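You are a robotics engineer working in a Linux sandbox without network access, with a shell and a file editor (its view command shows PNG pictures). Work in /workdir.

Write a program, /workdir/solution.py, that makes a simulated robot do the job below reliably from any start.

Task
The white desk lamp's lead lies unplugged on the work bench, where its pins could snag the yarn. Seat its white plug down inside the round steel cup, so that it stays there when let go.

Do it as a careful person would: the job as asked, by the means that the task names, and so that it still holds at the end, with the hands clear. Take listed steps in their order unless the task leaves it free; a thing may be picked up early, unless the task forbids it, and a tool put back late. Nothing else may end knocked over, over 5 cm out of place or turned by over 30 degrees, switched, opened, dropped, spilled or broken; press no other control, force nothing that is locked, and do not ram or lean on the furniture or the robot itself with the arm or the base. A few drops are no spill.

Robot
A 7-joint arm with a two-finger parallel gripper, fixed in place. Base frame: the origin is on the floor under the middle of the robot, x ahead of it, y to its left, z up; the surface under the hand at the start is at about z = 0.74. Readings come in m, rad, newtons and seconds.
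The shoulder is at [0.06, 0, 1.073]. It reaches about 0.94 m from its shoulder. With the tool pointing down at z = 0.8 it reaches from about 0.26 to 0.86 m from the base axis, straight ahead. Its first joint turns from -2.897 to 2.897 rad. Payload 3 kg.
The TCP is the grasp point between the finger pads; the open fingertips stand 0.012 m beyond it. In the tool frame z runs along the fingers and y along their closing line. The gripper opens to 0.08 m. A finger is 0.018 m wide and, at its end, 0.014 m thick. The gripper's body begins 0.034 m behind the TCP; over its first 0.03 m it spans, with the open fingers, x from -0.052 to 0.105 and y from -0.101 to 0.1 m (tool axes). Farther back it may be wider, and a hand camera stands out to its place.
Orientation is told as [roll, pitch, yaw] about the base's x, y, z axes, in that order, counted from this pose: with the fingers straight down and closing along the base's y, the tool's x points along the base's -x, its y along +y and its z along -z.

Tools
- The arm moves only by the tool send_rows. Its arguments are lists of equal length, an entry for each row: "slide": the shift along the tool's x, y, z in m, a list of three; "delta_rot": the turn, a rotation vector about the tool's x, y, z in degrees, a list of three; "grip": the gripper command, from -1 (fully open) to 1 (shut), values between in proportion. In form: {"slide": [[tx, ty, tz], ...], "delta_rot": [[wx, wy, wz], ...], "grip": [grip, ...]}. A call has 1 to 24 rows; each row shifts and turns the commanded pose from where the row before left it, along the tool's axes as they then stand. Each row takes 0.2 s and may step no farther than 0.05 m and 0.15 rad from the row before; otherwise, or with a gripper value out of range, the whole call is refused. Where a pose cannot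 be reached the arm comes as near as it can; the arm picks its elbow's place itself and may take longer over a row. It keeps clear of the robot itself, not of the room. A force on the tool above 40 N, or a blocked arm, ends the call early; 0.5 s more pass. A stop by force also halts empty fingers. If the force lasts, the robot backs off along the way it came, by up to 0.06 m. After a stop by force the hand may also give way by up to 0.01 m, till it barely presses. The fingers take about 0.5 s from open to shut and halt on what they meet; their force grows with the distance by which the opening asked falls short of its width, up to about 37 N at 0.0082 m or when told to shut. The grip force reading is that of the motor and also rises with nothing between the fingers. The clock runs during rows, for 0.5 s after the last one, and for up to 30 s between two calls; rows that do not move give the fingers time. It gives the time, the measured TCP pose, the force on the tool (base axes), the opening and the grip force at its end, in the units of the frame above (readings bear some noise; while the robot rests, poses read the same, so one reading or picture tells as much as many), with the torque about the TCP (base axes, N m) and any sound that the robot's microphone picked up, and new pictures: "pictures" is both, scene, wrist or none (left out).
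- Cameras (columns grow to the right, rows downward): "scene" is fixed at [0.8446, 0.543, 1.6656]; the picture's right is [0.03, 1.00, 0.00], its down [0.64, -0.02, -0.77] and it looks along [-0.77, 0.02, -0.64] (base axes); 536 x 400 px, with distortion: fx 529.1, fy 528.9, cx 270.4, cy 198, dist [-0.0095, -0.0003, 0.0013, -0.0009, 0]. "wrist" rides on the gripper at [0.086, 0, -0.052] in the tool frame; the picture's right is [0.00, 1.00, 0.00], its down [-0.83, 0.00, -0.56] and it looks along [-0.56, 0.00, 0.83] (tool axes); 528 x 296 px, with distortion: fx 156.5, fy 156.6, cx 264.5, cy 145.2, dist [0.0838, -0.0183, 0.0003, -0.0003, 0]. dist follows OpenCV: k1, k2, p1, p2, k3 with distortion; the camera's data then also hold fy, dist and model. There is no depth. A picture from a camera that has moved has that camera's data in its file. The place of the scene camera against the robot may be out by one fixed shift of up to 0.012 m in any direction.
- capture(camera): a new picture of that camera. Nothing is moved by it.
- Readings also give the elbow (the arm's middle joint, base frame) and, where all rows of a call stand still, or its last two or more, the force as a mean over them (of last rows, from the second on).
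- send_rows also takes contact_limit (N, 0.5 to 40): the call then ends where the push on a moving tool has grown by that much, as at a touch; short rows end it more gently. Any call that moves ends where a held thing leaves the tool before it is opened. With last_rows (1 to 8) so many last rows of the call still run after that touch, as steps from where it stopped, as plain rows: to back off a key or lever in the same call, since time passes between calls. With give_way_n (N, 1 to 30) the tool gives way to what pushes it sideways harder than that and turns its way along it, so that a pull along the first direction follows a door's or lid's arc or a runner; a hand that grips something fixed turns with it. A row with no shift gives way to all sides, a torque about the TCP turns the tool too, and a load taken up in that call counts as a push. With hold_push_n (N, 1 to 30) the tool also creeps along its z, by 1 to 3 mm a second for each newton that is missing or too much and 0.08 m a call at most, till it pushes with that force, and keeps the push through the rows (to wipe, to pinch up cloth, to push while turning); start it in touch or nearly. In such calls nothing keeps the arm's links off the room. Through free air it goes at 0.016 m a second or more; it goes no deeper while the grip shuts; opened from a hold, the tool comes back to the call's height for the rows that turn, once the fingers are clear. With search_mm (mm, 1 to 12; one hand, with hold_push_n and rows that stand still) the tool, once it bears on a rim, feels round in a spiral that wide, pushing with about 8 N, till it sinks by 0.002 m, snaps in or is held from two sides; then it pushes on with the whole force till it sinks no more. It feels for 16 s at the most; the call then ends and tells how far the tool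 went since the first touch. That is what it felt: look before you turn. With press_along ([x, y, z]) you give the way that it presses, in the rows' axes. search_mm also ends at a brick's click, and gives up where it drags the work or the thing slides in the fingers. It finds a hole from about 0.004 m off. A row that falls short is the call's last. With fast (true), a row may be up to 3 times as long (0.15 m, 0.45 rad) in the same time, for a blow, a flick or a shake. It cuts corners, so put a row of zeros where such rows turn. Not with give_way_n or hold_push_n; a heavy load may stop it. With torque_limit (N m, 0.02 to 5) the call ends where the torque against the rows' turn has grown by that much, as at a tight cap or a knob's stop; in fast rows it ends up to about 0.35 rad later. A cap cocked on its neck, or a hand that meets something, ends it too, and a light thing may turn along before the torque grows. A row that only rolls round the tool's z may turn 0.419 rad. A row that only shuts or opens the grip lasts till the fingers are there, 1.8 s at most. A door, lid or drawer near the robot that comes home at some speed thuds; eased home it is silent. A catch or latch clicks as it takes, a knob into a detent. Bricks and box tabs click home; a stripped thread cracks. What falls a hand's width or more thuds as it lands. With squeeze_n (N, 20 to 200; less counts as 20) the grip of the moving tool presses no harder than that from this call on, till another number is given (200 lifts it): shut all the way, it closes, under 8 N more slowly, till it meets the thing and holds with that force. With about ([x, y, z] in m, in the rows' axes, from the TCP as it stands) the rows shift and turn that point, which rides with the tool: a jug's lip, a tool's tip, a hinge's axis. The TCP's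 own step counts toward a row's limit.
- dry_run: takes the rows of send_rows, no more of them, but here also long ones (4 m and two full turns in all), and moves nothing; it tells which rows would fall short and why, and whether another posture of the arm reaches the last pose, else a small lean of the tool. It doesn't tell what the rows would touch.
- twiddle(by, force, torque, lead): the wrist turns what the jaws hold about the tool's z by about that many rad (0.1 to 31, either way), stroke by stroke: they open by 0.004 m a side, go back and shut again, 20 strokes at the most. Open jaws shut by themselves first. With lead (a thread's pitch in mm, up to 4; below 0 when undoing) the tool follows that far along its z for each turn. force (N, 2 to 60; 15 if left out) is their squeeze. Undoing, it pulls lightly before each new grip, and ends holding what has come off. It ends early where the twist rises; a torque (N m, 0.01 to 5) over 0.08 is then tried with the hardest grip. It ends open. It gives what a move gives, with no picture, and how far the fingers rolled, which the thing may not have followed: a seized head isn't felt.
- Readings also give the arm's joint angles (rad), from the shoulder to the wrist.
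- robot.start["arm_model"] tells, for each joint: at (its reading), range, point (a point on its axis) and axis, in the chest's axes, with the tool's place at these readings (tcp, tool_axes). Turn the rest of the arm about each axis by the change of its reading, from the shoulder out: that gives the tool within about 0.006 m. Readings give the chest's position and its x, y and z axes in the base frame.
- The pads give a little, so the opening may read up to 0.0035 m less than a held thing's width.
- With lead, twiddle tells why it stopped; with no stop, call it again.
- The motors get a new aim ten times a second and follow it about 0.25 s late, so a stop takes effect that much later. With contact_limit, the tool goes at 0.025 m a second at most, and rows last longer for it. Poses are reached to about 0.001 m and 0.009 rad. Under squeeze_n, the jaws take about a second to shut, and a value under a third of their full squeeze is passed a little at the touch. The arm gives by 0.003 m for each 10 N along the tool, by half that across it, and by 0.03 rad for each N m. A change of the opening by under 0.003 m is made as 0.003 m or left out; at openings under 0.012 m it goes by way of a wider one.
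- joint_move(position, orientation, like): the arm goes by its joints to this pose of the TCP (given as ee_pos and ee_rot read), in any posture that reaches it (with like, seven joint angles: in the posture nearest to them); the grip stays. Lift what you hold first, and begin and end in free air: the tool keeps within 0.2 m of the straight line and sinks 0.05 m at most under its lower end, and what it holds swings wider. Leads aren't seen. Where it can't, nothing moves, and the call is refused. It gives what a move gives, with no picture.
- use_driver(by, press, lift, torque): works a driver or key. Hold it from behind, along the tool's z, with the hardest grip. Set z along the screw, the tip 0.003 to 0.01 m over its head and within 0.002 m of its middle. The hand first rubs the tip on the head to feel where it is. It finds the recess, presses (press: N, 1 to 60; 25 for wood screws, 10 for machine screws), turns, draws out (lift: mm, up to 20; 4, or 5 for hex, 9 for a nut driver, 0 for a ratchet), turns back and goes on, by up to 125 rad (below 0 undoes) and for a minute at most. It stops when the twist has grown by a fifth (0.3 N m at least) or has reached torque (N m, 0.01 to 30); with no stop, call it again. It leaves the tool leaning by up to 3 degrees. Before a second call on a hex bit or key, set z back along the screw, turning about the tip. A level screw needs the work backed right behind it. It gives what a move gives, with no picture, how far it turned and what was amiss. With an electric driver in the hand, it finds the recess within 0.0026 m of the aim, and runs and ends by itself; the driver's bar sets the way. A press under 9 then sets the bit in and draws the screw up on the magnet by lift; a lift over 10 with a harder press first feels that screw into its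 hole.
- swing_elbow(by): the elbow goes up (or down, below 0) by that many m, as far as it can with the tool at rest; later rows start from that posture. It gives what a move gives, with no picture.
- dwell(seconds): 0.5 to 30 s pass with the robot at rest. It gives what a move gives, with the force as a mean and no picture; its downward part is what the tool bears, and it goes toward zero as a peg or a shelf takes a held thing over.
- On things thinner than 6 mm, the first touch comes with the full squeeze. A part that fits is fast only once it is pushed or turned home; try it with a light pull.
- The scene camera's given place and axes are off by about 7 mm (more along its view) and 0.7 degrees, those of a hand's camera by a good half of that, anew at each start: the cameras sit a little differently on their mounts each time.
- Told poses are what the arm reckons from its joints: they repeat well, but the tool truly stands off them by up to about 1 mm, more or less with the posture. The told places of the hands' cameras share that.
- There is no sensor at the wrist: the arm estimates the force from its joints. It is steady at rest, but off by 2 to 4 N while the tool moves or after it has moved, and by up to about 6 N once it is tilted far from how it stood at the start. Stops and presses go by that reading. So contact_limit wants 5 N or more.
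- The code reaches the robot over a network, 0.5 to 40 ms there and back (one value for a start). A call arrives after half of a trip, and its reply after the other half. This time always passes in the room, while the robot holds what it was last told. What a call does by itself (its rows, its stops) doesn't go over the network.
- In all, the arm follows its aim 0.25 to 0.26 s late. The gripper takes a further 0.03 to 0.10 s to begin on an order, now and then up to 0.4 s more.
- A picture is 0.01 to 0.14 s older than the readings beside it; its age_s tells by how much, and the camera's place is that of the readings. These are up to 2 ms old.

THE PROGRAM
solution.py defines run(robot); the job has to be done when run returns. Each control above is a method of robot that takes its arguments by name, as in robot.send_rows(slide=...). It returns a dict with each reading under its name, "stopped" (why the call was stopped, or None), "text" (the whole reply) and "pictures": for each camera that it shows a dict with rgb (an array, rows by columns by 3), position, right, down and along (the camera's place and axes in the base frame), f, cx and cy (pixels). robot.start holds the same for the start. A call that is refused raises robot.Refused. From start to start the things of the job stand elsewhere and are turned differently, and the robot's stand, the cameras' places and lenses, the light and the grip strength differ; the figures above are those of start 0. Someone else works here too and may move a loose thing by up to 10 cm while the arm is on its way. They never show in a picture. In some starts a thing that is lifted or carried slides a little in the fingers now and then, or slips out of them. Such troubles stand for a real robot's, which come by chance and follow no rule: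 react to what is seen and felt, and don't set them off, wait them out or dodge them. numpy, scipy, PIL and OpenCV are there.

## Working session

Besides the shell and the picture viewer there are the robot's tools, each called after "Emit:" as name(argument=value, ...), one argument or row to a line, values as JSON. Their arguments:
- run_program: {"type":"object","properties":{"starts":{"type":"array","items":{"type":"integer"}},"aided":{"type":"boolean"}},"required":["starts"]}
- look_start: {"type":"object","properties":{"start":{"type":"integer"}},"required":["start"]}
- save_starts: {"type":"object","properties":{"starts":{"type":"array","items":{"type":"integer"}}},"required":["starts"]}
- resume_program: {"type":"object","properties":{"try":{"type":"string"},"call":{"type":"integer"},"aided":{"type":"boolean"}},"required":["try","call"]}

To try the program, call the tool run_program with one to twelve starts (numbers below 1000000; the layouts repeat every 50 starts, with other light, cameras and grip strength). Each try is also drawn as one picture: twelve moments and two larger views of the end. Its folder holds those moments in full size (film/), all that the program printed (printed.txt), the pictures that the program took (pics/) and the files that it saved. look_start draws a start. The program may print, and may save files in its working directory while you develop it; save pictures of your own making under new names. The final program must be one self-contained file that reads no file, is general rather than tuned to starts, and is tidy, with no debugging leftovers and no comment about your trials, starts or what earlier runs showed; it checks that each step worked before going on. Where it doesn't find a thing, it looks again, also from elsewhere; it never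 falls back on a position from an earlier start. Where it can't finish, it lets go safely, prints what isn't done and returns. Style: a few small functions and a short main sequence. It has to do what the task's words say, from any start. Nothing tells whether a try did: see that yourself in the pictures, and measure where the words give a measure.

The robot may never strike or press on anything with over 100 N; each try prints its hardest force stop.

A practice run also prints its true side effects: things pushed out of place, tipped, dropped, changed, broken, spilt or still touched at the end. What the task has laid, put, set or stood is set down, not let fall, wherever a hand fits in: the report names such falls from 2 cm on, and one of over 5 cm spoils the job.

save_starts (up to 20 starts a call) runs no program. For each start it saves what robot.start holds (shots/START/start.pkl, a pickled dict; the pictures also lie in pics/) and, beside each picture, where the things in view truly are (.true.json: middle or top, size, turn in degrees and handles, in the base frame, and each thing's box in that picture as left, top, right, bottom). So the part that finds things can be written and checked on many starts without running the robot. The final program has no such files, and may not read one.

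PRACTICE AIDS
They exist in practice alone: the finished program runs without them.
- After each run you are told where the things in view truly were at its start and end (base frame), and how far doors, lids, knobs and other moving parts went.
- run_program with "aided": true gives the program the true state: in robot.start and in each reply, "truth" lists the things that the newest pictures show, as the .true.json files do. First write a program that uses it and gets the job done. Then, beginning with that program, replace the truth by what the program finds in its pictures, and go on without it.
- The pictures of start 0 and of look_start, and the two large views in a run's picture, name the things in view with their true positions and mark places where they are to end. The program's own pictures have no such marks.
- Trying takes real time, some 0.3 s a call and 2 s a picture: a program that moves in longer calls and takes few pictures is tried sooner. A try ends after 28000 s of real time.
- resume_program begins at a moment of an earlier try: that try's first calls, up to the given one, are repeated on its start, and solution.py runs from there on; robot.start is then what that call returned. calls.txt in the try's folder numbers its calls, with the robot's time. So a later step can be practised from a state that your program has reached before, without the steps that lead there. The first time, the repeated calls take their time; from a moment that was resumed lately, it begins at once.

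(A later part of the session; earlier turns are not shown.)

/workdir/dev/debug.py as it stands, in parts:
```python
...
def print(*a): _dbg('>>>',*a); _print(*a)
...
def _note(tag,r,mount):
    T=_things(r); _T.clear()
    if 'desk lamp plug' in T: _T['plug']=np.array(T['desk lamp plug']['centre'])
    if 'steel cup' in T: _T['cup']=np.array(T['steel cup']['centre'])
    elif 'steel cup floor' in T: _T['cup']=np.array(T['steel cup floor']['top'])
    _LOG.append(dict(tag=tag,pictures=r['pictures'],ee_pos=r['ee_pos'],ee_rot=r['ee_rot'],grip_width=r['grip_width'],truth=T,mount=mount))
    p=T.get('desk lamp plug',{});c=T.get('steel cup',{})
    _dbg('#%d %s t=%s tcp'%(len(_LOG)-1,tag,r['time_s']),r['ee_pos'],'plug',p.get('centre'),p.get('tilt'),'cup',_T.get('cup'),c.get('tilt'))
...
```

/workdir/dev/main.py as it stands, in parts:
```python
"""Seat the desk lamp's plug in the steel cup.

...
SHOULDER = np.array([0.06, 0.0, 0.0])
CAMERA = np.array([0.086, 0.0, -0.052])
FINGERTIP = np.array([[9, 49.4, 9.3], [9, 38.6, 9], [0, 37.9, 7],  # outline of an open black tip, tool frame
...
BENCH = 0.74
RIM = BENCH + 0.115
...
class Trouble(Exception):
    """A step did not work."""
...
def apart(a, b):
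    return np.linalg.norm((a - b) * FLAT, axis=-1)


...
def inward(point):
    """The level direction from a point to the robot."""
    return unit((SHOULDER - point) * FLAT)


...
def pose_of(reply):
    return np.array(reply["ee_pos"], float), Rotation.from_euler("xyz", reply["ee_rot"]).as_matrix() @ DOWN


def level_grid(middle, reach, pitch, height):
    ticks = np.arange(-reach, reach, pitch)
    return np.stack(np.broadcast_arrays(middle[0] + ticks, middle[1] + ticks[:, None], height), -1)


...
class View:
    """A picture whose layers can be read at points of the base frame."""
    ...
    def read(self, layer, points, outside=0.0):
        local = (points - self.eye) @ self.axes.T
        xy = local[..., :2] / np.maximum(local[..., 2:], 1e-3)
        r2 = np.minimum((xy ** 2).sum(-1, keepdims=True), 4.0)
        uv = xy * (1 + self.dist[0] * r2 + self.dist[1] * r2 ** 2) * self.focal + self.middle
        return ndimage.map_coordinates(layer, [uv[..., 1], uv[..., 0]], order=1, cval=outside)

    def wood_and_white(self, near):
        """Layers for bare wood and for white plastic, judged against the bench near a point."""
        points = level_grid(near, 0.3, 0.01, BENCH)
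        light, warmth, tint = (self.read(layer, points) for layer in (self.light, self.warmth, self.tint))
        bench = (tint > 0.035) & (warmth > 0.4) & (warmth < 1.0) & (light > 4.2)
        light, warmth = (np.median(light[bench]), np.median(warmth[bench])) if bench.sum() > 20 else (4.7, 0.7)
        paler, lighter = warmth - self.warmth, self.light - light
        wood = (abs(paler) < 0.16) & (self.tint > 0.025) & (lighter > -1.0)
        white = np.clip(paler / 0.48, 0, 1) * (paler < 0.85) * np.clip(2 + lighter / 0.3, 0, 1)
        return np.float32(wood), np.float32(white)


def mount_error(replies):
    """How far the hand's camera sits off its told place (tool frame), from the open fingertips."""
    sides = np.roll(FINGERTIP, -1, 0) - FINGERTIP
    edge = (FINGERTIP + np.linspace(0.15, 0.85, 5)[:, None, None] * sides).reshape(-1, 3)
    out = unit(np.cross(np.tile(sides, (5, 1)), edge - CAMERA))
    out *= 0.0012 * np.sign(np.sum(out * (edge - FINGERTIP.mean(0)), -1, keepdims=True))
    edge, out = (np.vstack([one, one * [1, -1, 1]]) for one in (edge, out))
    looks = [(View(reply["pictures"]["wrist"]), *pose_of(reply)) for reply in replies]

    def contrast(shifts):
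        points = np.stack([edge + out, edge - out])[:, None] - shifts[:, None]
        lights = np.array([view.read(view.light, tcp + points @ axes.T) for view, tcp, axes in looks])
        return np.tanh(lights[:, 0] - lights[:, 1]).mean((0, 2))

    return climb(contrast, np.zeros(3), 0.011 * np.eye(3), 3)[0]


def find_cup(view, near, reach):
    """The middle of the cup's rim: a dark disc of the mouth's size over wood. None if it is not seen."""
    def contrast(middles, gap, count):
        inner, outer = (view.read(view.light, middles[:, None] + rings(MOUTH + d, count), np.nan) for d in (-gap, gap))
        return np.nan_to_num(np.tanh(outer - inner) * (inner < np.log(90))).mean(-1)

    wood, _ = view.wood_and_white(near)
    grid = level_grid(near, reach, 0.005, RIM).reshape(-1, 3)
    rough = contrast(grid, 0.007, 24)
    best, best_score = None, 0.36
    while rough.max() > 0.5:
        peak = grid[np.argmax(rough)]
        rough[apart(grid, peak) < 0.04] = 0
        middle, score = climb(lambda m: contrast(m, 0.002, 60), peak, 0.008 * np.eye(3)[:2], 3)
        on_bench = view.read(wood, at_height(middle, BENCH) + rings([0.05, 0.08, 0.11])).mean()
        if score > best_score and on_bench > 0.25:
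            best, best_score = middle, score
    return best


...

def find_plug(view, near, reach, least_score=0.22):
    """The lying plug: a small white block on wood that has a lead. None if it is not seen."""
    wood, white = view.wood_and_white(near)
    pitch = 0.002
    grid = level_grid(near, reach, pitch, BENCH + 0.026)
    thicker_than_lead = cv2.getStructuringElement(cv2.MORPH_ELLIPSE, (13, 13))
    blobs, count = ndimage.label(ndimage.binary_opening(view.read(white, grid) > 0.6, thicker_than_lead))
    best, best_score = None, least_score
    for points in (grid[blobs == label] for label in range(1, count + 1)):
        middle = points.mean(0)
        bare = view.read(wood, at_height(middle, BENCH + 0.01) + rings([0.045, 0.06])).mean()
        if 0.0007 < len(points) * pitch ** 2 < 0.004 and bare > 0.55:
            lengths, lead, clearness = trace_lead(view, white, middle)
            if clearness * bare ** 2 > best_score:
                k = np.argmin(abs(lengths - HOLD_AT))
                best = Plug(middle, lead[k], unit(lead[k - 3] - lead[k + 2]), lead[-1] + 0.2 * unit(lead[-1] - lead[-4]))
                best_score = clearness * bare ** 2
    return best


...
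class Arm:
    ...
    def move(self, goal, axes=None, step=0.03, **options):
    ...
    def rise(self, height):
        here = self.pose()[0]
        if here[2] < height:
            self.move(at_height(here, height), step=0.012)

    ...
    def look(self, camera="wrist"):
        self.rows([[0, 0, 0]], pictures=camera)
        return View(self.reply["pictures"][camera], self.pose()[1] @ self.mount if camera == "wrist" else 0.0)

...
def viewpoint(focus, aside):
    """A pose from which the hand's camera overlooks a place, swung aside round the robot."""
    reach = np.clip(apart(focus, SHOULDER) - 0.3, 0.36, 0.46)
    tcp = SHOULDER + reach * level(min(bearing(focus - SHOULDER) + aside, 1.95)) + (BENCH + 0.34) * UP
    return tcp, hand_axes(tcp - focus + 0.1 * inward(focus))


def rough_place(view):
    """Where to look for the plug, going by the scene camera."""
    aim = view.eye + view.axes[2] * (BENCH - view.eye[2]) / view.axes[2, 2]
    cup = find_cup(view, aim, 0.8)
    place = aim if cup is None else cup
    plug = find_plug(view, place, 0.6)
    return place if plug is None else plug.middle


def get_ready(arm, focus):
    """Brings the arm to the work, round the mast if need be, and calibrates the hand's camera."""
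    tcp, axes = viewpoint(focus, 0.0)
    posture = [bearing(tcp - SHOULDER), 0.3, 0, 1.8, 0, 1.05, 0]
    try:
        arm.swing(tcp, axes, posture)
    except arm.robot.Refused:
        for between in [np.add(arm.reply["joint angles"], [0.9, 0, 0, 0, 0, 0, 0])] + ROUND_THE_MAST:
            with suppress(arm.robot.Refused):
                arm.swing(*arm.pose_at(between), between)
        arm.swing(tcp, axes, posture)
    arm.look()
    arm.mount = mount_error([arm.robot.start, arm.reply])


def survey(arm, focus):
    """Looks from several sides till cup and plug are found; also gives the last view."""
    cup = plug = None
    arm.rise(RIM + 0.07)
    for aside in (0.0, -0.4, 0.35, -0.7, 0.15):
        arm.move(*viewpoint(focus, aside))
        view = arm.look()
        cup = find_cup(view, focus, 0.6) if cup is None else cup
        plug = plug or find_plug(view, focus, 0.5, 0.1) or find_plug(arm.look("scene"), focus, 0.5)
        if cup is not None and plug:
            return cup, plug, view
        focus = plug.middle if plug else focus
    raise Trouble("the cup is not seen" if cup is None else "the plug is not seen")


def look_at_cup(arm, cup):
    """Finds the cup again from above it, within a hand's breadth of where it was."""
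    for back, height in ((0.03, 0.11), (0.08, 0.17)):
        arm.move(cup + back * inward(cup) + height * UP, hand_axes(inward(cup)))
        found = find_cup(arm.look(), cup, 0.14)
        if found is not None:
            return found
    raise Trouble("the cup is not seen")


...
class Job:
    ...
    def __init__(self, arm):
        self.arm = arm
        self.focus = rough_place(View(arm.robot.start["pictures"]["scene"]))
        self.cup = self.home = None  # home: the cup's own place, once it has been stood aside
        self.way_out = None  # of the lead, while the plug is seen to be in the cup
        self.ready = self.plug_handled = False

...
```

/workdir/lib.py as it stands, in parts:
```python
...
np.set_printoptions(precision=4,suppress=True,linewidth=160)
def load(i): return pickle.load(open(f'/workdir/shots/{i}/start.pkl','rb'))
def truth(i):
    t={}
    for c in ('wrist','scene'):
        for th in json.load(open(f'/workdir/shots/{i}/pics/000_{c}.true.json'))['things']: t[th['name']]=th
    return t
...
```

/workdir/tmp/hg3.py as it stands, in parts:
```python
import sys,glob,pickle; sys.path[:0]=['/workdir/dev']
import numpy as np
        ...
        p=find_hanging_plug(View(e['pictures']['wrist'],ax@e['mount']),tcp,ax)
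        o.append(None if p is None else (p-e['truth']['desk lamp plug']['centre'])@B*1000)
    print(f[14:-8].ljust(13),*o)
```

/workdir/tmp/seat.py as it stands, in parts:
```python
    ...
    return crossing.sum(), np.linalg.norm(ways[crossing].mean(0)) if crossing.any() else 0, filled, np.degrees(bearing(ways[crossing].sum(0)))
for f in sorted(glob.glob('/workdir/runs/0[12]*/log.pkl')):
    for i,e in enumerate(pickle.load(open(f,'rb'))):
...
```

View /workdir/tmp/v.png

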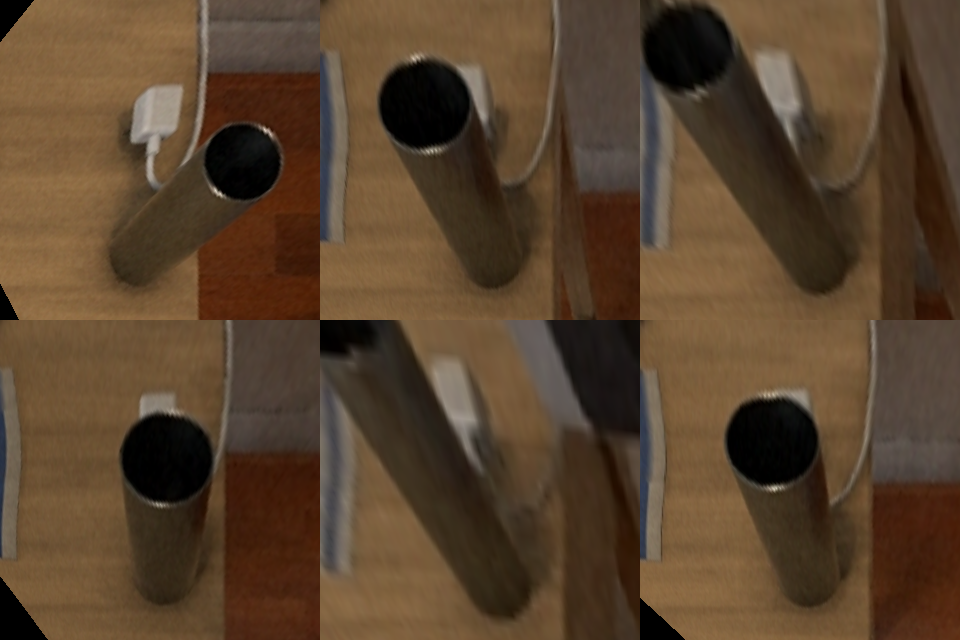

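```bash
cd /workdir && python3 - <<'E'
s=open('dev/main.py').read()
def rep(a,b,n=1):
    global s
    assert s.count(a)==n,(s.count(a),a)
    s=s.replace(a,b)
def between(a,b,new):
    global s
    i=s.index(a); j=s.index(b,i) if b else len(s)
    s=s[:i]+new+s[j:]
rep('''    def wood_and_white(self, near):''','''    def wood_and_white(self, near, reach=0.0):''')
rep("points = level_grid(near, 0.3, 0.01, BENCH)","points = level_grid(near, max(reach, 0.3), 0.01, BENCH)")
rep("def find_cup(view, near, reach):","def find_cup(view, near=SHOULDER, reach=REACH):")
rep("def find_plug(view, near, reach, least_score=0.22):","def find_plug(view, near=SHOULDER, reach=REACH, least_score=0.22):")
rep("    wood, _ = view.wood_and_white(near)\n","    wood, _ = view.wood_and_white(near, reach)\n")
rep("    wood, white = view.wood_and_white(near)\n","    wood, white = view.wood_and_white(near, reach)\n")
rep("CAMERA = np","REACH = 0.92\nCAMERA = np")
between('def rough_place','def get_ready','''def rough_place(start):
    """Where to look first: the plug or the cup as the scene camera shows them, else beyond the hand."""
    view, tcp = View(start["pictures"]["scene"]), pose_of(start)[0]
    plug, cup = find_plug(view), find_cup(view)
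    if plug:
        return plug.middle
    return tcp - 0.3 * inward(tcp) if cup is None else cup


''')
rep('''rough_place(View(arm.robot.start["pictures"]["scene"]))''','rough_place(arm.robot.start)')
between('def survey','def look_at_cup','''def survey(arm, focus):
    """Looks from several sides till cup and plug are found; also gives the view that showed the cup."""
    cup = plug = None
    arm.rise(RIM + 0.07)
    for aside in (0.0, -0.4, 0.35, -0.7, 0.15):
        arm.move(*viewpoint(focus, aside))
        view = arm.look()
        if cup is None:
            cup, overview = find_cup(view), view
        plug = plug or find_plug(view, least_score=0.1) or find_plug(arm.look("scene"))
        if cup is not None and plug:
            return cup, plug, overview
        focus = plug.middle if plug else focus if cup is None else cup
    raise Trouble("the cup is not seen" if cup is None else "the plug is not seen")


''')
open('dev/main.py','w').write(s)
E
cat > tmp/glob1.py <<'E'
import sys,glob,pickle,os,time; sys.path[:0]=['/workdir/dev','/workdir','/workdir/tmp']
import numpy as np
from main import *
from lib import load,truth
def err(a,b): return '-' if a is None else ('?' if b is None else '%d'%(apart(a,b)*1000))
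t0=time.time()
T={i:truth(i) for i in (int(x) for x in os.listdir('/workdir/shots') if x.isdigit())}
for i in sorted(T):
    t={}
    for j in T:
        if j%50==i%50: t.update(T[j])
    p=np.array(t['desk lamp plug']['centre']); c=t.get('steel cup'); c=None if c is None else np.array(c.get('centre',c.get('top')))
    v=View(load(i)['pictures']['scene']); P=find_plug(v); C=find_cup(v)
    print(i,'p',err(P and P.middle,p),'c',err(C,c),end=' | ')
print(time.time()-t0)
for f in sorted(glob.glob('/workdir/runs/0[12]*/log.pkl')):
    n=0
    for i,e in enumerate(pickle.load(open(f,'rb'))):
        if e.get('tag')=='survey' and 'wrist' in e['pictures'] and 'mount' in e and n<6:
            n+=1; v=View(e['pictures']['wrist'],pose_of(e)[1]@e['mount']); t=e['truth']
            c=t.get('steel cup',t.get('steel cup floor')); c=None if c is None else np.array(c.get('centre',c.get('top')))
            p=np.array(t['desk lamp plug']['centre']) if 'desk lamp plug' in t else None
            P=find_plug(v,least_score=0.1); print(f[15:-8].replace('_start',':'),'p',err(P and P.middle,p),'c',err(find_cup(v),c),end=' | ')
E
python3 tmp/glob1.py
```

```text
0 p 13 c 5 | 1 p 12 c 11 | 2 p 22 c 15 | 3 p 38 c 38 | 4 p 10 c 7 | 5 p 9 c 12 | 6 p 14 c 15 | 7 p 17 c 12 | 8 p 7 c 15 | 9 p 9 c 11 | 10 p 25 c 18 | 11 p 12 c 12 | 12 p 26 c 18 | 13 p 6 c 2 | 14 p 3 c 5 | 15 p 12 c 8 | 16 p 4 c 8 | 17 p 5 c 2 | 18 p 9 c 0 | 19 p 5 c 6 | 20 p 30 c 13 | 21 p 5 c 9 | 22 p 11 c 15 | 23 p 4 c 1 | 24 p 6 c 0 | 25 p 9 c 16 | 26 p 31 c 23 | 27 p 10 c 12 | 28 p 28 c 22 | 29 p 26 c 18 | 50 p 8 c 3 | 51 p 10 c 13 | 52 p 13 c 7 | 53 p 19 c 15 | 54 p 19 c 11 | 55 p 4 c 7 | 56 p 15 c 14 | 57 p 23 c 16 | 58 p 15 c 11 | 59 p 9 c 13 | 60 p 33 c 27 | 61 p 11 c 11 | 62 p 14 c 18 | 63 p 25 c 17 | 64 p 2 c 11 | 65 p 6 c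 11 | 66 p 18 c 15 | 67 p 18 c 26 | 68 p 19 c 13 | 69 p 18 c 9 | 70 p 26 c 29 | 71 p 2 c 3 | 72 p 21 c 14 | 73 p 21 c 32 | 74 p 17 c 18 | 75 p 8 c 9 | 76 p 13 c 11 | 77 p 12 c 11 | 78 p 10 c 19 | 79 p 19 c 17 | 100 p - c 16 | 101 p 9 c 1 | 102 p 15 c 6 | 104 p 22 c 16 | 105 p 6 c 13 | 108 p 7 c 6 | 111 p 11 c 16 | 113 p 24 c 20 | 114 p 5 c 1 | 127 p 11 c 8 | 52.987194776535034
19:1 p 2 c 3 | 19:1 p 2 c 2 | 19:12 p 4 c 2 | 19:6 p 2 c 1 | 21:10 p 3 c 3 | 21:11 p 3 c 1 | 21:14 p 2 c 1 | 21:14 p 3 c 1 | 21:14 p - c 0 | 21:14 p - c - | 21:14 p - c - | 21:14 p - c - | 21:17 p 2 c 1 | 21:3 p 1 c 3 | 21:7 p 4 c 1 | 21:7 p 9 c 4 | 21:7 p - c 1 | 21:7 p - c - | 21:7 p 3 c 0 | 21:7 p 5 c 1 | 21:8 p 0 c 0 | 21:8 p - c 2 | 21:8 p 3 c - | 21:8 p - c - | 21:8 p 1 c 1 | 21:8 p 1 c 1 | 21:9 p 1 c 1 | 23:0 p - c 0 | 23:0 p 1 c 0 | 23:14 p 3 c 0 | 23:14 p 3 c 1 | 23:15 p 0 c 0 | 23:15 p 4 c 0 | 23:27 p - c 3 | 23:27 p 4 c 3 | 23:29 p 2 c 3 | 23:29 p 2 c 2 | 23:7 p 4 c 1 | 25:16 p 1 c 2 | 25:19 p 0 c 1 | 25:2 p - c 1 | 25:2 p 3 c 2 | 25:20 p 2 c 0 | 25:21 p 4 c 2 | 25:23 p 8 c 5 | 25:24 p 5 c 1 | 25:25 p 4 c 4 | 25:5 p - c 4 | 25:5 p - c 7 | 25:5 p - c 2 | 25:5 p - c 8 | 25:5 p - c 2 | 25:5 p - c 4 | 25:57 p 5 c 4 | 
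```

```bash
cd /workdir; ls; wc -l dev/main.py dev/debug.py; cat dev/main.py | sed -n 1,420p
```

```text
body.py
dev
lib.py
mont.py
motion.py
pics
runs
shots
solution.py
start0
tmp
  603 dev/main.py
   48 dev/debug.py
  651 total
"""Seat the desk lamp's plug in the steel cup.

The plug and the fingers do not fit into the cup together, so the hand pinches
the lead just behind the plug and lowers the plug in on it.
"""
from collections import namedtuple
from contextlib import suppress

import cv2
import numpy as np
from scipy import ndimage
from scipy.spatial.transform import Rotation

UP = np.array([0.0, 0.0, 1.0])
FLAT = np.array([1.0, 1.0, 0.0])
DOWN = np.diag([-1.0, 1.0, -1.0])  # the tool's axes at ee_rot = 0

# The robot (m, rad).
SHOULDER = np.array([0.06, 0.0, 0.0])
REACH = 0.92
CAMERA = np.array([0.086, 0.0, -0.052])
FINGERTIP = np.array([[9, 49.4, 9.3], [9, 38.6, 9], [0, 37.9, 7],  # outline of an open black tip, tool frame
                      [-9, 40.6, -5.2], [-9, 49, -5.4], [9, 49.6, -5.6]]) / 1000
ROUND_THE_MAST = [  # postures that bring the forearm from behind the robot's mast to its front
    [2.0, -1.0, 0.9, 2.3, 0.8, 1.6, 1.8], [2.3, -1.2, 0.6, 2.5, 0.6, 1.8, 1.8],
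    [2.6, -1.3, 0.3, 2.6, 0.3, 1.85, 1.8], [2.8, -1.4, 0.1, 2.6, 0.1, 1.94, 1.8],
    [2.6, -1.5, 0, 2.6, 0, 2.04, 1.8], [2.2, -1.5, 0, 2.6, 0, 2.04, 1.5],
    [1.8, -1.5, 0, 2.6, 0, 2.04, 1.0], [1.3, -1.5, 0, 2.6, 0, 2.04, 0.5],
    [1.3, -1.0, 0, 2.6, 0, 1.54, 0], [1.3, -0.4, 0, 2.3, 0, 1.24, 0]]
LEAN = -0.21  # keeps the wrist clear of the lamp's shade
OPEN = 0.08

# The things (m).
BENCH = 0.74
RIM = BENCH + 0.115
MOUTH = 0.033  # the cup's inner radius
HOLD_AT = 0.094  # along the lead, from the middle of the plug
HANG = (0.016, 0.072)  # the held plug's middle: to the camera's side of the TCP, and under it
PLUG_FOOT = 0.029  # from the hanging plug's middle down to its lowest corner
HAND_ROOM = 0.17  # from the pinch to the cup's middle

Plug = namedtuple("Plug", "middle hold heading lamp")


class Trouble(Exception):
    """A step did not work."""


# ---------------------------------------------------------------- geometry

def unit(vector):
    return vector / np.linalg.norm(vector, axis=-1, keepdims=True)


def level(angle):
    return np.stack([np.cos(angle), np.sin(angle), np.zeros_like(angle)], -1)


def bearing(vector):
    return np.arctan2(vector[1], vector[0])


def apart(a, b):
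    return np.linalg.norm((a - b) * FLAT, axis=-1)


def at_height(point, height):
    return point * FLAT + height * UP


def inward(point):
    """The level direction from a point to the robot."""
    return unit((SHOULDER - point) * FLAT)


def hand_axes(camera_side, lean=LEAN):
    """The tool's axes with the fingers down and the camera on the given side."""
    x = unit(camera_side * FLAT)
    return np.column_stack([x, np.cross(x, UP), -UP]) @ Rotation.from_rotvec([0, lean, 0]).as_matrix()


def pose_of(reply):
    return np.array(reply["ee_pos"], float), Rotation.from_euler("xyz", reply["ee_rot"]).as_matrix() @ DOWN


def level_grid(middle, reach, pitch, height):
    ticks = np.arange(-reach, reach, pitch)
    return np.stack(np.broadcast_arrays(middle[0] + ticks, middle[1] + ticks[:, None], height), -1)


def rings(radii, count=36):
    return np.multiply.outer(radii, level(np.arange(count) * 2 * np.pi / count)).reshape(-1, 3)


def climb(score, start, spans, rounds):
    """The best point and its score, from ever finer grids along the rows of spans."""
    steps = np.stack(np.meshgrid(*[np.linspace(-1, 1, 11)] * len(spans)), -1).reshape(-1, len(spans)) @ spans
    for shrink in 3.0 ** np.arange(rounds):
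        trials = start + steps / shrink
        scores = score(trials)
        start = trials[np.argmax(scores)]
    return start, scores.max()


# ---------------------------------------------------------------- seeing

class View:
    """A picture whose layers can be read at points of the base frame."""

    def __init__(self, shot, shift=0.0):
        self.eye = np.array(shot["position"], float) + shift
        self.axes = np.array([shot["right"], shot["down"], shot["along"]], float)
        self.focal = np.array([shot["f"], shot["fy"]])
        self.middle = np.array([shot["cx"], shot["cy"]])
        self.dist = shot["dist"]
        red, green, blue = np.log(cv2.GaussianBlur(np.float32(shot["rgb"]), (0, 0), 0.6) + 8).transpose(2, 0, 1)
        self.light, self.warmth, self.tint = (red + green + blue) / 3, red - blue, green - (red + blue) / 2

    def read(self, layer, points, outside=0.0):
        local = (points - self.eye) @ self.axes.T
        xy = local[..., :2] / np.maximum(local[..., 2:], 1e-3)
        r2 = np.minimum((xy ** 2).sum(-1, keepdims=True), 4.0)
        uv = xy * (1 + self.dist[0] * r2 + self.dist[1] * r2 ** 2) * self.focal + self.middle
        return ndimage.map_coordinates(layer, [uv[..., 1], uv[..., 0]], order=1, cval=outside)

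    def wood_and_white(self, near, reach=0.0):
        """Layers for bare wood and for white plastic, judged against the bench near a point."""
        points = level_grid(near, max(reach, 0.3), 0.01, BENCH)
        light, warmth, tint = (self.read(layer, points) for layer in (self.light, self.warmth, self.tint))
        bench = (tint > 0.035) & (warmth > 0.4) & (warmth < 1.0) & (light > 4.2)
        light, warmth = (np.median(light[bench]), np.median(warmth[bench])) if bench.sum() > 20 else (4.7, 0.7)
        paler, lighter = warmth - self.warmth, self.light - light
        wood = (abs(paler) < 0.16) & (self.tint > 0.025) & (lighter > -1.0)
        white = np.clip(paler / 0.48, 0, 1) * (paler < 0.85) * np.clip(2 + lighter / 0.3, 0, 1)
        return np.float32(wood), np.float32(white)


def mount_error(replies):
    """How far the hand's camera sits off its told place (tool frame), from the open fingertips."""
    sides = np.roll(FINGERTIP, -1, 0) - FINGERTIP
    edge = (FINGERTIP + np.linspace(0.15, 0.85, 5)[:, None, None] * sides).reshape(-1, 3)
    out = unit(np.cross(np.tile(sides, (5, 1)), edge - CAMERA))
    out *= 0.0012 * np.sign(np.sum(out * (edge - FINGERTIP.mean(0)), -1, keepdims=True))
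    edge, out = (np.vstack([one, one * [1, -1, 1]]) for one in (edge, out))
    looks = [(View(reply["pictures"]["wrist"]), *pose_of(reply)) for reply in replies]

    def contrast(shifts):
        points = np.stack([edge + out, edge - out])[:, None] - shifts[:, None]
        lights = np.array([view.read(view.light, tcp + points @ axes.T) for view, tcp, axes in looks])
        return np.tanh(lights[:, 0] - lights[:, 1]).mean((0, 2))

    return climb(contrast, np.zeros(3), 0.011 * np.eye(3), 3)[0]


def find_cup(view, near=SHOULDER, reach=REACH):
    """The middle of the cup's rim: a dark disc of the mouth's size over wood. None if it is not seen."""
    def contrast(middles, gap, count):
        inner, outer = (view.read(view.light, middles[:, None] + rings(MOUTH + d, count), np.nan) for d in (-gap, gap))
        return np.nan_to_num(np.tanh(outer - inner) * (inner < np.log(90))).mean(-1)

    wood, _ = view.wood_and_white(near, reach)
    grid = level_grid(near, reach, 0.005, RIM).reshape(-1, 3)
    rough = contrast(grid, 0.007, 24)
    best, best_score = None, 0.36
    while rough.max() > 0.5:
        peak = grid[np.argmax(rough)]
        rough[apart(grid, peak) < 0.04] = 0
        middle, score = climb(lambda m: contrast(m, 0.002, 60), peak, 0.008 * np.eye(3)[:2], 3)
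        on_bench = view.read(wood, at_height(middle, BENCH) + rings([0.05, 0.08, 0.11])).mean()
        if score > best_score and on_bench > 0.25:
            best, best_score = middle, score
    return best


def trace_lead(view, white, plug):
    """Beam search for the thin white line that leaves the plug: its lengths, its points, how clear it is."""
    step = 0.006
    lengths = np.arange(0.022, 0.146, step)
    heading = np.arange(90) * np.pi / 45
    paths, score = (plug + lengths[0] * level(heading))[:, None], np.zeros(len(heading))
    for length in lengths[1:]:
        turns = np.linspace(-0.35, 0.35, 9) * (0.1 if length < 0.036 else 1.0)  # the sleeve is stiff
        parent, turn = np.repeat(np.arange(len(paths)), len(turns)), np.tile(turns, len(paths))
        heading = heading[parent] + turn
        height = BENCH + np.interp(length, [0, 0.035, 0.085], [0.026, 0.017, 0.0035])
        point = at_height(paths[parent, -1] + step * level(heading), height)
        across = np.multiply.outer([-0.008, -0.0015, 0.0015, 0.008], level(heading + np.pi / 2))
        score = score[parent] + [-0.5, 0.5, 0.5, -0.5] @ view.read(white, point + across) - 0.8 * turn ** 2
        order = np.argsort(-score)
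        cells = np.round(np.column_stack([point[:, :2] / 0.0012, heading / 0.1]))[order]
        keep = order[np.sort(np.unique(cells, axis=0, return_index=True)[1])[:300]]
        paths = np.concatenate([paths[parent], point[:, None]], 1)[keep]
        heading, score = heading[keep], score[keep]
    return lengths, paths[0], score[0] / (len(lengths) - 1)


def find_plug(view, near=SHOULDER, reach=REACH, least_score=0.22):
    """The lying plug: a small white block on wood that has a lead. None if it is not seen."""
    wood, white = view.wood_and_white(near, reach)
    pitch = 0.002
    grid = level_grid(near, reach, pitch, BENCH + 0.026)
    thicker_than_lead = cv2.getStructuringElement(cv2.MORPH_ELLIPSE, (13, 13))
    blobs, count = ndimage.label(ndimage.binary_opening(view.read(white, grid) > 0.6, thicker_than_lead))
    best, best_score = None, least_score
    for points in (grid[blobs == label] for label in range(1, count + 1)):
        middle = points.mean(0)
        bare = view.read(wood, at_height(middle, BENCH + 0.01) + rings([0.045, 0.06])).mean()
        if 0.0007 < len(points) * pitch ** 2 < 0.004 and bare > 0.55:
            lengths, lead, clearness = trace_lead(view, white, middle)
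            if clearness * bare ** 2 > best_score:
                k = np.argmin(abs(lengths - HOLD_AT))
                best = Plug(middle, lead[k], unit(lead[k - 3] - lead[k + 2]), lead[-1] + 0.2 * unit(lead[-1] - lead[-4]))
                best_score = clearness * bare ** 2
    return best


def find_hanging_plug(view, tcp, axes):
    """The middle of the plug's body as it hangs under the fingers. None if it is not there."""
    ahead = unit(axes[:, 0] * FLAT)
    expected = tcp + HANG[0] * ahead - HANG[1] * UP
    plane = np.array([axes[:, 1], np.cross(unit(expected - view.eye), axes[:, 1])])
    _, white = view.wood_and_white(tcp)
    ring = rings(1.0, 48)[:, :2]
    outline = ring / np.linalg.norm(ring / [0.0145, 0.022], 3, axis=1, keepdims=True)

    def fit(poses):
        turned = np.einsum("nij,kj->nki", Rotation.from_rotvec(poses * UP).as_matrix()[:, :2, :2], outline)
        core, inner, outer = (expected + (poses[:, None, :2] + size * turned) @ plane for size in (0.45, 0.85, 1.15))
        edge = np.tanh(2 * (view.read(view.light, inner) - view.read(view.light, outer)))
        return ((edge + view.read(white, inner) - view.read(white, outer)) / 2 + view.read(white, core) - 1).mean(-1)

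    pose, score = climb(fit, np.array([0.01, 0.0, 0.0]), np.diag([0.025, 0.025, 0.5]), 4)
    ray = expected + pose[:2] @ plane - view.eye
    return view.eye + ray * ((expected - view.eye) @ ahead) / (ray @ ahead) if score > 0.4 else None


def lead_out_of_cup(view, cup):
    """The way the lead leaves the cup. None unless it crosses the rim just once and the mouth is clear."""
    _, white = view.wood_and_white(cup)
    round_rim = view.read(white, cup + rings(MOUTH + np.array([-0.006, 0.0, 0.006]), 72)).reshape(3, -1) > 0.5
    ways = rings(1.0, 72)[ndimage.maximum_filter1d(round_rim, 11, mode="wrap").all(0)]
    mouth_filled = view.read(white, cup + rings([0.008, 0.016, 0.024])).mean() > 0.4
    if mouth_filled or not len(ways) or np.linalg.norm(ways.mean(0)) < 0.8:
        return None
    return unit(ways.mean(0))


def crowds(cup, plug, spare=0.0):
    """Whether the cup stands where the hand has to be to pinch the lead."""
    return np.minimum(apart(cup, plug.hold), apart(cup, plug.middle) - 0.03) < HAND_ROOM + spare


def free_spot(view, cup, plug):
    """Bare wood near the cup, on the robot's side, where the cup leaves the hand room at the plug."""
    wood, _ = view.wood_and_white(cup)
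    spots = level_grid(cup, 0.3, 0.01, BENCH).reshape(-1, 3)
    bare = view.read(wood, spots[:, None] + rings([0.015, 0.035, 0.05], 20)).mean(-1) > 0.95
    spots = spots[bare & ~crowds(spots, plug, 0.02)]
    if not len(spots):
        raise Trouble("there is no free spot for the cup")
    return at_height(spots[np.argmin(apart(spots, cup) + apart(spots, SHOULDER) * 0.6)], RIM)


# ---------------------------------------------------------------- moving

class Arm:
    """The robot, moved in the base frame. A move that fails raises Trouble."""

    def __init__(self, robot):
        self.robot, self.reply = robot, robot.start
        self.grip, self.mount = -1.0, np.zeros(3)

    def pose(self):
        return pose_of(self.reply)

    def rows(self, slides, turn=(0, 0, 0), **options):
        self.reply = self.robot.send_rows(slide=np.array(slides).tolist(), grip=[self.grip] * len(slides),
                                          delta_rot=[np.degrees(turn).tolist()] * len(slides), **options)

    def move(self, goal, axes=None, step=0.03, **options):
        here, now = self.pose()
        turn = Rotation.from_matrix(now.T @ (now if axes is None else axes)).as_rotvec()
        count = int(max(np.linalg.norm(goal - here) / step, np.linalg.norm(turn) / 0.12)) + 1
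        slides = Rotation.from_rotvec(np.outer(np.arange(count) / count, -turn)).apply(now.T @ (goal - here) / count)
        for first in range(0, count, 24):
            self.rows(slides[first:first + 24], turn / count, **options)
            if self.reply["stopped"]:
                raise Trouble(self.reply["stopped"])
        if np.linalg.norm(self.pose()[0] - goal) > 0.006:
            raise Trouble("the arm does not reach its goal")

    def touch_down(self, height):
        """Creeps straight down to a height, or till something is touched."""
        here, axes = self.pose()
        count = min(24, int((here[2] - height) / 0.0012) + 1)
        if count > 0:
            self.rows([axes.T @ UP * (height - here[2]) / count] * count, contact_limit=6)

    def rise(self, height):
        here = self.pose()[0]
        if here[2] < height:
            self.move(at_height(here, height), step=0.012)

    def jaws(self, width, **options):
        self.grip = 1 - 2 * width / OPEN
        self.rows([[0, 0, 0]], **options)
        return self.reply["grip_width"]

    def look(self, camera="wrist"):
        self.rows([[0, 0, 0]], pictures=camera)
        return View(self.reply["pictures"][camera], self.pose()[1] @ self.mount if camera == "wrist" else 0.0)

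    def swing(self, goal, axes, posture):
        self.reply = self.robot.joint_move(position=goal.tolist(), like=[float(angle) for angle in posture],
                                           orientation=Rotation.from_matrix(axes @ DOWN).as_euler("xyz").tolist())
        if self.reply["stopped"]:
            raise Trouble(self.reply["stopped"])

    def pose_at(self, posture):
        model = self.robot.start["arm_model"]
        tcp, axes = np.array(model["tcp"], float), np.array(model["tool_axes"], float).T
        for axis, point, reading, angle in list(zip(model["axis"], model["point"], model["at"], posture))[::-1]:
            turn = Rotation.from_rotvec(unit(np.array(axis, float)) * (angle - reading)).as_matrix()
            tcp, axes = point + turn @ (tcp - point), turn @ axes
        return tcp + self.robot.start["chest position"], axes


# ---------------------------------------------------------------- the steps

def viewpoint(focus, aside):
    """A pose from which the hand's camera overlooks a place, swung aside round the robot."""
    reach = np.clip(apart(focus, SHOULDER) - 0.3, 0.36, 0.46)
    tcp = SHOULDER + reach * level(min(bearing(focus - SHOULDER) + aside, 1.95)) + (BENCH + 0.34) * UP
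    return tcp, hand_axes(tcp - focus + 0.1 * inward(focus))


def rough_place(start):
    """Where to look first: the plug or the cup as the scene camera shows them, else beyond the hand."""
    view, tcp = View(start["pictures"]["scene"]), pose_of(start)[0]
    plug, cup = find_plug(view), find_cup(view)
    if plug:
        return plug.middle
    return tcp - 0.3 * inward(tcp) if cup is None else cup


def get_ready(arm, focus):
    """Brings the arm to the work, round the mast if need be, and calibrates the hand's camera."""
    tcp, axes = viewpoint(focus, 0.0)
    posture = [bearing(tcp - SHOULDER), 0.3, 0, 1.8, 0, 1.05, 0]
    try:
        arm.swing(tcp, axes, posture)
    except arm.robot.Refused:
        for between in [np.add(arm.reply["joint angles"], [0.9, 0, 0, 0, 0, 0, 0])] + ROUND_THE_MAST:
            with suppress(arm.robot.Refused):
                arm.swing(*arm.pose_at(between), between)
        arm.swing(tcp, axes, posture)
    arm.look()
    arm.mount = mount_error([arm.robot.start, arm.reply])


def survey(arm, focus):
    """Looks from several sides till cup and plug are found; also gives the view that showed the cup."""
    cup = plug = None
    arm.rise(RIM + 0.07)
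    for aside in (0.0, -0.4, 0.35, -0.7, 0.15):
        arm.move(*viewpoint(focus, aside))
        view = arm.look()
        if cup is None:
            cup, overview = find_cup(view), view
        plug = plug or find_plug(view, least_score=0.1) or find_plug(arm.look("scene"))
        if cup is not None and plug:
            return cup, plug, overview
        focus = plug.middle if plug else focus if cup is None else cup
    raise Trouble("the cup is not seen" if cup is None else "the plug is not seen")


def look_at_cup(arm, cup):
    """Finds the cup again from above it, within a hand's breadth of where it was."""
    for back, height in ((0.03, 0.11), (0.08, 0.17)):
        arm.move(cup + back * inward(cup) + height * UP, hand_axes(inward(cup)))
        found = find_cup(arm.look(), cup, 0.14)
        if found is not None:
            return found
    raise Trouble("the cup is not seen")


def shift_cup(arm, cup, spot, side):
    """Carries the cup just clear of the bench and sets it down on the spot, the camera on the given side."""
    arm.jaws(OPEN)
    cup = look_at_cup(arm, cup)
    arm.move(cup + 0.012 * side + 0.045 * UP, hand_axes(side))
    cup = find_cup(arm.look(), cup, 0.015)
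    if cup is None:
        raise Trouble("the cup has been moved")
    grasp = RIM - 0.015
    try:
        arm.move(at_height(cup, grasp), step=0.005, contact_limit=8)
        if abs(arm.jaws(0, squeeze_n=20) - 0.069) > 0.006:
            raise Trouble("the cup is not in the jaws")
        arm.move(at_height(cup, grasp + 0.004))
        arm.move(at_height(spot, grasp + 0.004), step=0.006)
        arm.touch_down(grasp)
    finally:
        arm.jaws(OPEN, squeeze_n=200)
        arm.move(arm.pose()[0] + 0.075 * side, step=0.008)  # straight up, a fingertip would hook the lead
        arm.rise(RIM + 0.05)
    cup = look_at_cup(arm, spot)
    if apart(cup, spot) > 0.02:
        raise Trouble("the cup did not arrive")
    return cup


def way_to_lead(plug):
    """Points from the air on the robot's side, under the lamp's shade, down to just over the lead."""
    stages = ((0.085, 0.235), (0.015, 0.125), (0.0, 0.07), (0.0, 0.021))
    return [at_height(plug.hold + back * inward(plug.hold), BENCH + height) for back, height in stages]


def look_at_plug(arm, plug):
    """Finds the plug again from close by, till it is where it was expected; also gives the view."""
```

```bash
cd /workdir; sed -n 420,1000p dev/main.py
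```

```text
    """Finds the plug again from close by, till it is where it was expected; also gives the view."""
    for _ in range(3):
        arm.move(way_to_lead(plug)[0] - 0.02 * UP, hand_axes(plug.heading))
        view = arm.look()
        expected, plug = plug, find_plug(view, plug.middle, 0.16)
        if not plug:
            break
        if apart(plug.hold, expected.hold) < 0.02 and plug.heading @ expected.heading > 0.9:
            return plug, view
    raise Trouble("the plug is not seen from close by")


def pick_up(arm, plug):
    """Pinches the lead behind the plug and lifts the plug on it."""
    way = way_to_lead(plug)
    arm.jaws(0.024)
    for point in way[1:]:
        arm.move(point, hand_axes(plug.heading), step=0.015)
    arm.touch_down(BENCH + 0.011)
    arm.jaws(0.014)  # a wide finger may have come to rest on the plug
    arm.touch_down(BENCH + 0.012)
    if arm.pose()[0][2] > BENCH + 0.018:
        raise Trouble("the fingers did not get down beside the lead")
    arm.move(arm.pose()[0] + 0.001 * UP)
    if not 0.003 < arm.jaws(0) < 0.009:
        raise Trouble("the lead is not in the jaws")
    for point in way[-2::-1]:
        arm.move(point, step=0.012)


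def aim_plug(arm, cup, nudge):
    """Brings the hanging plug just over the cup's mouth; gives the cup's and the plug's places."""
    for clearance in (0.02, 0.006, 0.004, 0.004, 0.004):
        view = arm.look()
        tcp, axes = arm.pose()
        plug, seen = find_hanging_plug(view, tcp, axes), find_cup(view, cup, 0.14)
        if plug is None or seen is None:
            raise Trouble("the plug is not seen under the fingers" if plug is None else "the cup is not seen")
        cup = seen
        shift = cup + nudge + (PLUG_FOOT + clearance) * UP - plug
        if apart(shift, 0) > 0.012:
            shift[2] = max(shift[2], 0.0)
        arm.move(tcp + shift, step=0.006)
        if np.linalg.norm(shift) < 0.005 and clearance < 0.005:
            break
    return cup, plug + shift


def lower_plug(arm, cup, plug):
    """Lowers the plug in steps. Gives None once it is inside, or the side on which it catches the rim."""
    start = arm.pose()[0]
    for depth in (0.014, 0.026, 0.038, 0.05):
        arm.move(start - depth * UP, step=0.004)
        view = arm.look()
        rim, body = find_cup(view, cup, 0.04), find_hanging_plug(view, *arm.pose())
        if rim is None:
            return np.zeros(3)
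        if apart(rim, cup) > 0.006:
            return unit(rim - cup)
        if body is not None and apart(body, plug) > 0.009:
            return unit((body - plug) * FLAT)
    arm.move(at_height(start, max(RIM + 0.017, BENCH + 0.053 + start[2] - plug[2])), step=0.004)
    return None


def put_into_cup(arm, cup, lamp):
    """Carries the hanging plug to the cup and lowers it in; gives the cup's place."""
    away = unit((cup - lamp) * FLAT)
    arm.move(cup - HANG[0] * away + (HANG[1] + PLUG_FOOT + 0.025) * UP, hand_axes(away), step=0.012)
    nudge = np.zeros(3)
    for _ in range(6):
        cup, plug = aim_plug(arm, cup, nudge)
        above = arm.pose()[0][2] + 0.012
        caught = lower_plug(arm, cup, plug)
        if caught is None:
            return cup
        nudge -= 0.0035 * caught
        arm.rise(above)
    raise Trouble("the plug keeps catching on the rim")


def lay_back(arm, plug):
    """Lays a plug that is still held back on the bench where it was taken."""
    if arm.grip > 0 and arm.reply["grip_width"] > 0.003 and arm.pose()[0][2] > BENCH + 0.025:
        way = way_to_lead(plug)
        arm.rise(way[0][2])
        for point in way:
            arm.move(point, hand_axes(plug.heading), step=0.012)


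def look_into_cup(arm, cup):
    """Gives the cup's place and the way the lead leaves it; that is None unless the plug is inside."""
    arm.rise(RIM + 0.07)
    for side in (inward(cup), unit(inward(cup) - np.cross(UP, inward(cup)))):
        arm.move(cup - 0.04 * side + 0.085 * UP, hand_axes(side, 0.0))
        view = arm.look()
        rim = find_cup(view, cup, 0.14)
        cup = look_at_cup(arm, cup) if rim is None else rim
        way_out = None if rim is None else lead_out_of_cup(view, rim)
        if way_out is not None:
            break
    return cup, way_out


class Job:
    """What is known so far, and the next step that follows from it."""

    def __init__(self, arm):
        self.arm = arm
        self.focus = rough_place(arm.robot.start)
        self.cup = self.home = None  # home: the cup's own place, once it has been stood aside
        self.way_out = None  # of the lead, while the plug is seen to be in the cup
        self.ready = self.plug_handled = False

    def reach_plug(self):
        """Finds the plug from close by, first standing the cup aside if the hand needs its place."""
        for _ in range(3):
            self.cup, plug, overview = survey(self.arm, self.focus)
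            self.focus = plug.middle
            if not crowds(self.cup, plug):
                plug, view = look_at_plug(self.arm, plug)
                cup = find_cup(view, plug.hold, HAND_ROOM)
                self.cup = self.cup if cup is None else cup
                if not crowds(self.cup, plug, -0.01):
                    return plug
            self.home = self.cup if self.home is None else self.home
            self.cup = shift_cup(self.arm, self.cup, free_spot(overview, self.cup, plug), inward(self.cup))
        raise Trouble("the cup stays in the hand's way")

    def seat_plug(self):
        plug = self.reach_plug()
        try:
            pick_up(self.arm, plug)
            self.plug_handled = True
            self.cup = put_into_cup(self.arm, self.cup, plug.lamp)
        except Trouble:
            lay_back(self.arm, plug)
            raise
        finally:
            self.arm.jaws(0.022)
            self.arm.rise(RIM + 0.03)

    def cup_is_aside(self):
        return self.home is not None and apart(self.cup, self.home) > 0.03

    def return_cup(self):
        side = inward(self.cup)
        if self.way_out is not None:  # the fingers keep off the lead
            side = self.way_out * np.copysign(1, self.way_out @ side)
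        self.cup = shift_cup(self.arm, self.cup, self.home, side)

    def advance(self):
        """Looks at how things stand and takes the next step; True once none is left."""
        if not self.ready:
            get_ready(self.arm, self.focus)
            self.ready = True
        if self.plug_handled:
            self.cup, self.way_out = look_into_cup(self.arm, self.cup)
        if self.way_out is None:
            self.seat_plug()
        elif self.cup_is_aside():
            self.return_cup()
        else:
            return True
        return False


def run(robot):
    job = Job(Arm(robot))
    for _ in range(8):
        try:
            if job.advance():
                print("The plug is seated in the cup.")
                return
        except (Trouble, robot.Refused) as trouble:
            print("Trouble:", trouble)
    with suppress(Trouble, robot.Refused):
        if job.cup_is_aside():
            job.return_cup()
        job.arm.rise(RIM + 0.1)
    if job.way_out is None:
        print("Not done: the plug is not seen to be in the cup.")
    if job.cup_is_aside():
        print("Not done: the cup is not back in its place.")
```

```bash
cd /workdir; cat dev/debug.py; ls runs 2>/dev/null | tail; ls -d */
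```

```text
# ---- development logging
import pickle as _pk, sys as _sys
_LOG=[]; _T={}; _OUT=[]; _print=print
def _dbg(*a): _OUT.append(' '.join(str(x) for x in a))
def print(*a): _dbg('>>>',*a); _print(*a)
def _things(r):
    if 'truth' not in r: return {}
    t=r['truth']; t=t['things'] if isinstance(t,dict) else t
    return {x['name']+('' if 'centre' in x else ' floor'):x for x in t}
def _note(tag,r,mount):
    T=_things(r); _T.clear()
    if 'desk lamp plug' in T: _T['plug']=np.array(T['desk lamp plug']['centre'])
    if 'steel cup' in T: _T['cup']=np.array(T['steel cup']['centre'])
    elif 'steel cup floor' in T: _T['cup']=np.array(T['steel cup floor']['top'])
    _LOG.append(dict(tag=tag,pictures=r['pictures'],ee_pos=r['ee_pos'],ee_rot=r['ee_rot'],grip_width=r['grip_width'],truth=T,mount=mount))
    p=T.get('desk lamp plug',{});c=T.get('steel cup',{})
    _dbg('#%d %s t=%s tcp'%(len(_LOG)-1,tag,r['time_s']),r['ee_pos'],'plug',p.get('centre'),p.get('tilt'),'cup',_T.get('cup'),c.get('tilt'))
_look=Arm.look
def _l(self,camera='wrist'):
    v=_look(self,camera); _note(_sys._getframe(1).f_code.co_name,self.reply,self.mount); return v
Arm.look=_l
def _wrap(name,key,get=lambda r:r):
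    f=globals()[name]
    def g(*a,**k):
        r=f(*a,**k)
        if r is None: _dbg('    ',name,None)
        elif key in _T: _dbg('    ',name,'err mm',np.round((get(r)-_T[key])*1000,1)[:2 if key=='cup' else 3])
        else: _dbg('    ',name,np.round(get(r),4))
        return r
    globals()[name]=g
_wrap('find_cup','cup'); _wrap('find_plug','plug',lambda r:r.middle); _wrap('find_hanging_plug','plug')
_loc=lead_out_of_cup
def lead_out_of_cup(v,c):
    r=_loc(v,c); _dbg('     way out',None if r is None else round(float(np.degrees(bearing(r))))); return r
_run=run
def run(robot):
    _note('start',robot.start,np.zeros(3))
    try: _run(robot)
    finally:
        _pk.dump(_LOG,open('log.pkl','wb')); open('dbg.txt','w').write('\n'.join(_OUT)+'\n')
_rows=Arm.rows
def _r(self,*a,**k):
    _rows(self,*a,**k); r=self.reply
    if r['stopped'] or np.linalg.norm(r['wrist_force'])>12 or r.get('sound'):
        _dbg('    !',_sys._getframe(1).f_code.co_name,_sys._getframe(2).f_code.co_name,'t',r['time_s'],r['ee_pos'],'F',r['wrist_force'],'w',r['grip_width'],str(r['stopped'])[:70],r.get('sound',''))
Arm.rows=_r
025_start16
025_start19
025_start2
025_start20
025_start21
025_start23
025_start24
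025_start25
025_start5
025_start57
dev/
pics/
runs/
shots/
start0/
tmp/
```

```bash
cd /workdir; cat dev/main.py dev/debug.py > solution.py; python -c "import solution"
```

```text
(no output)
```

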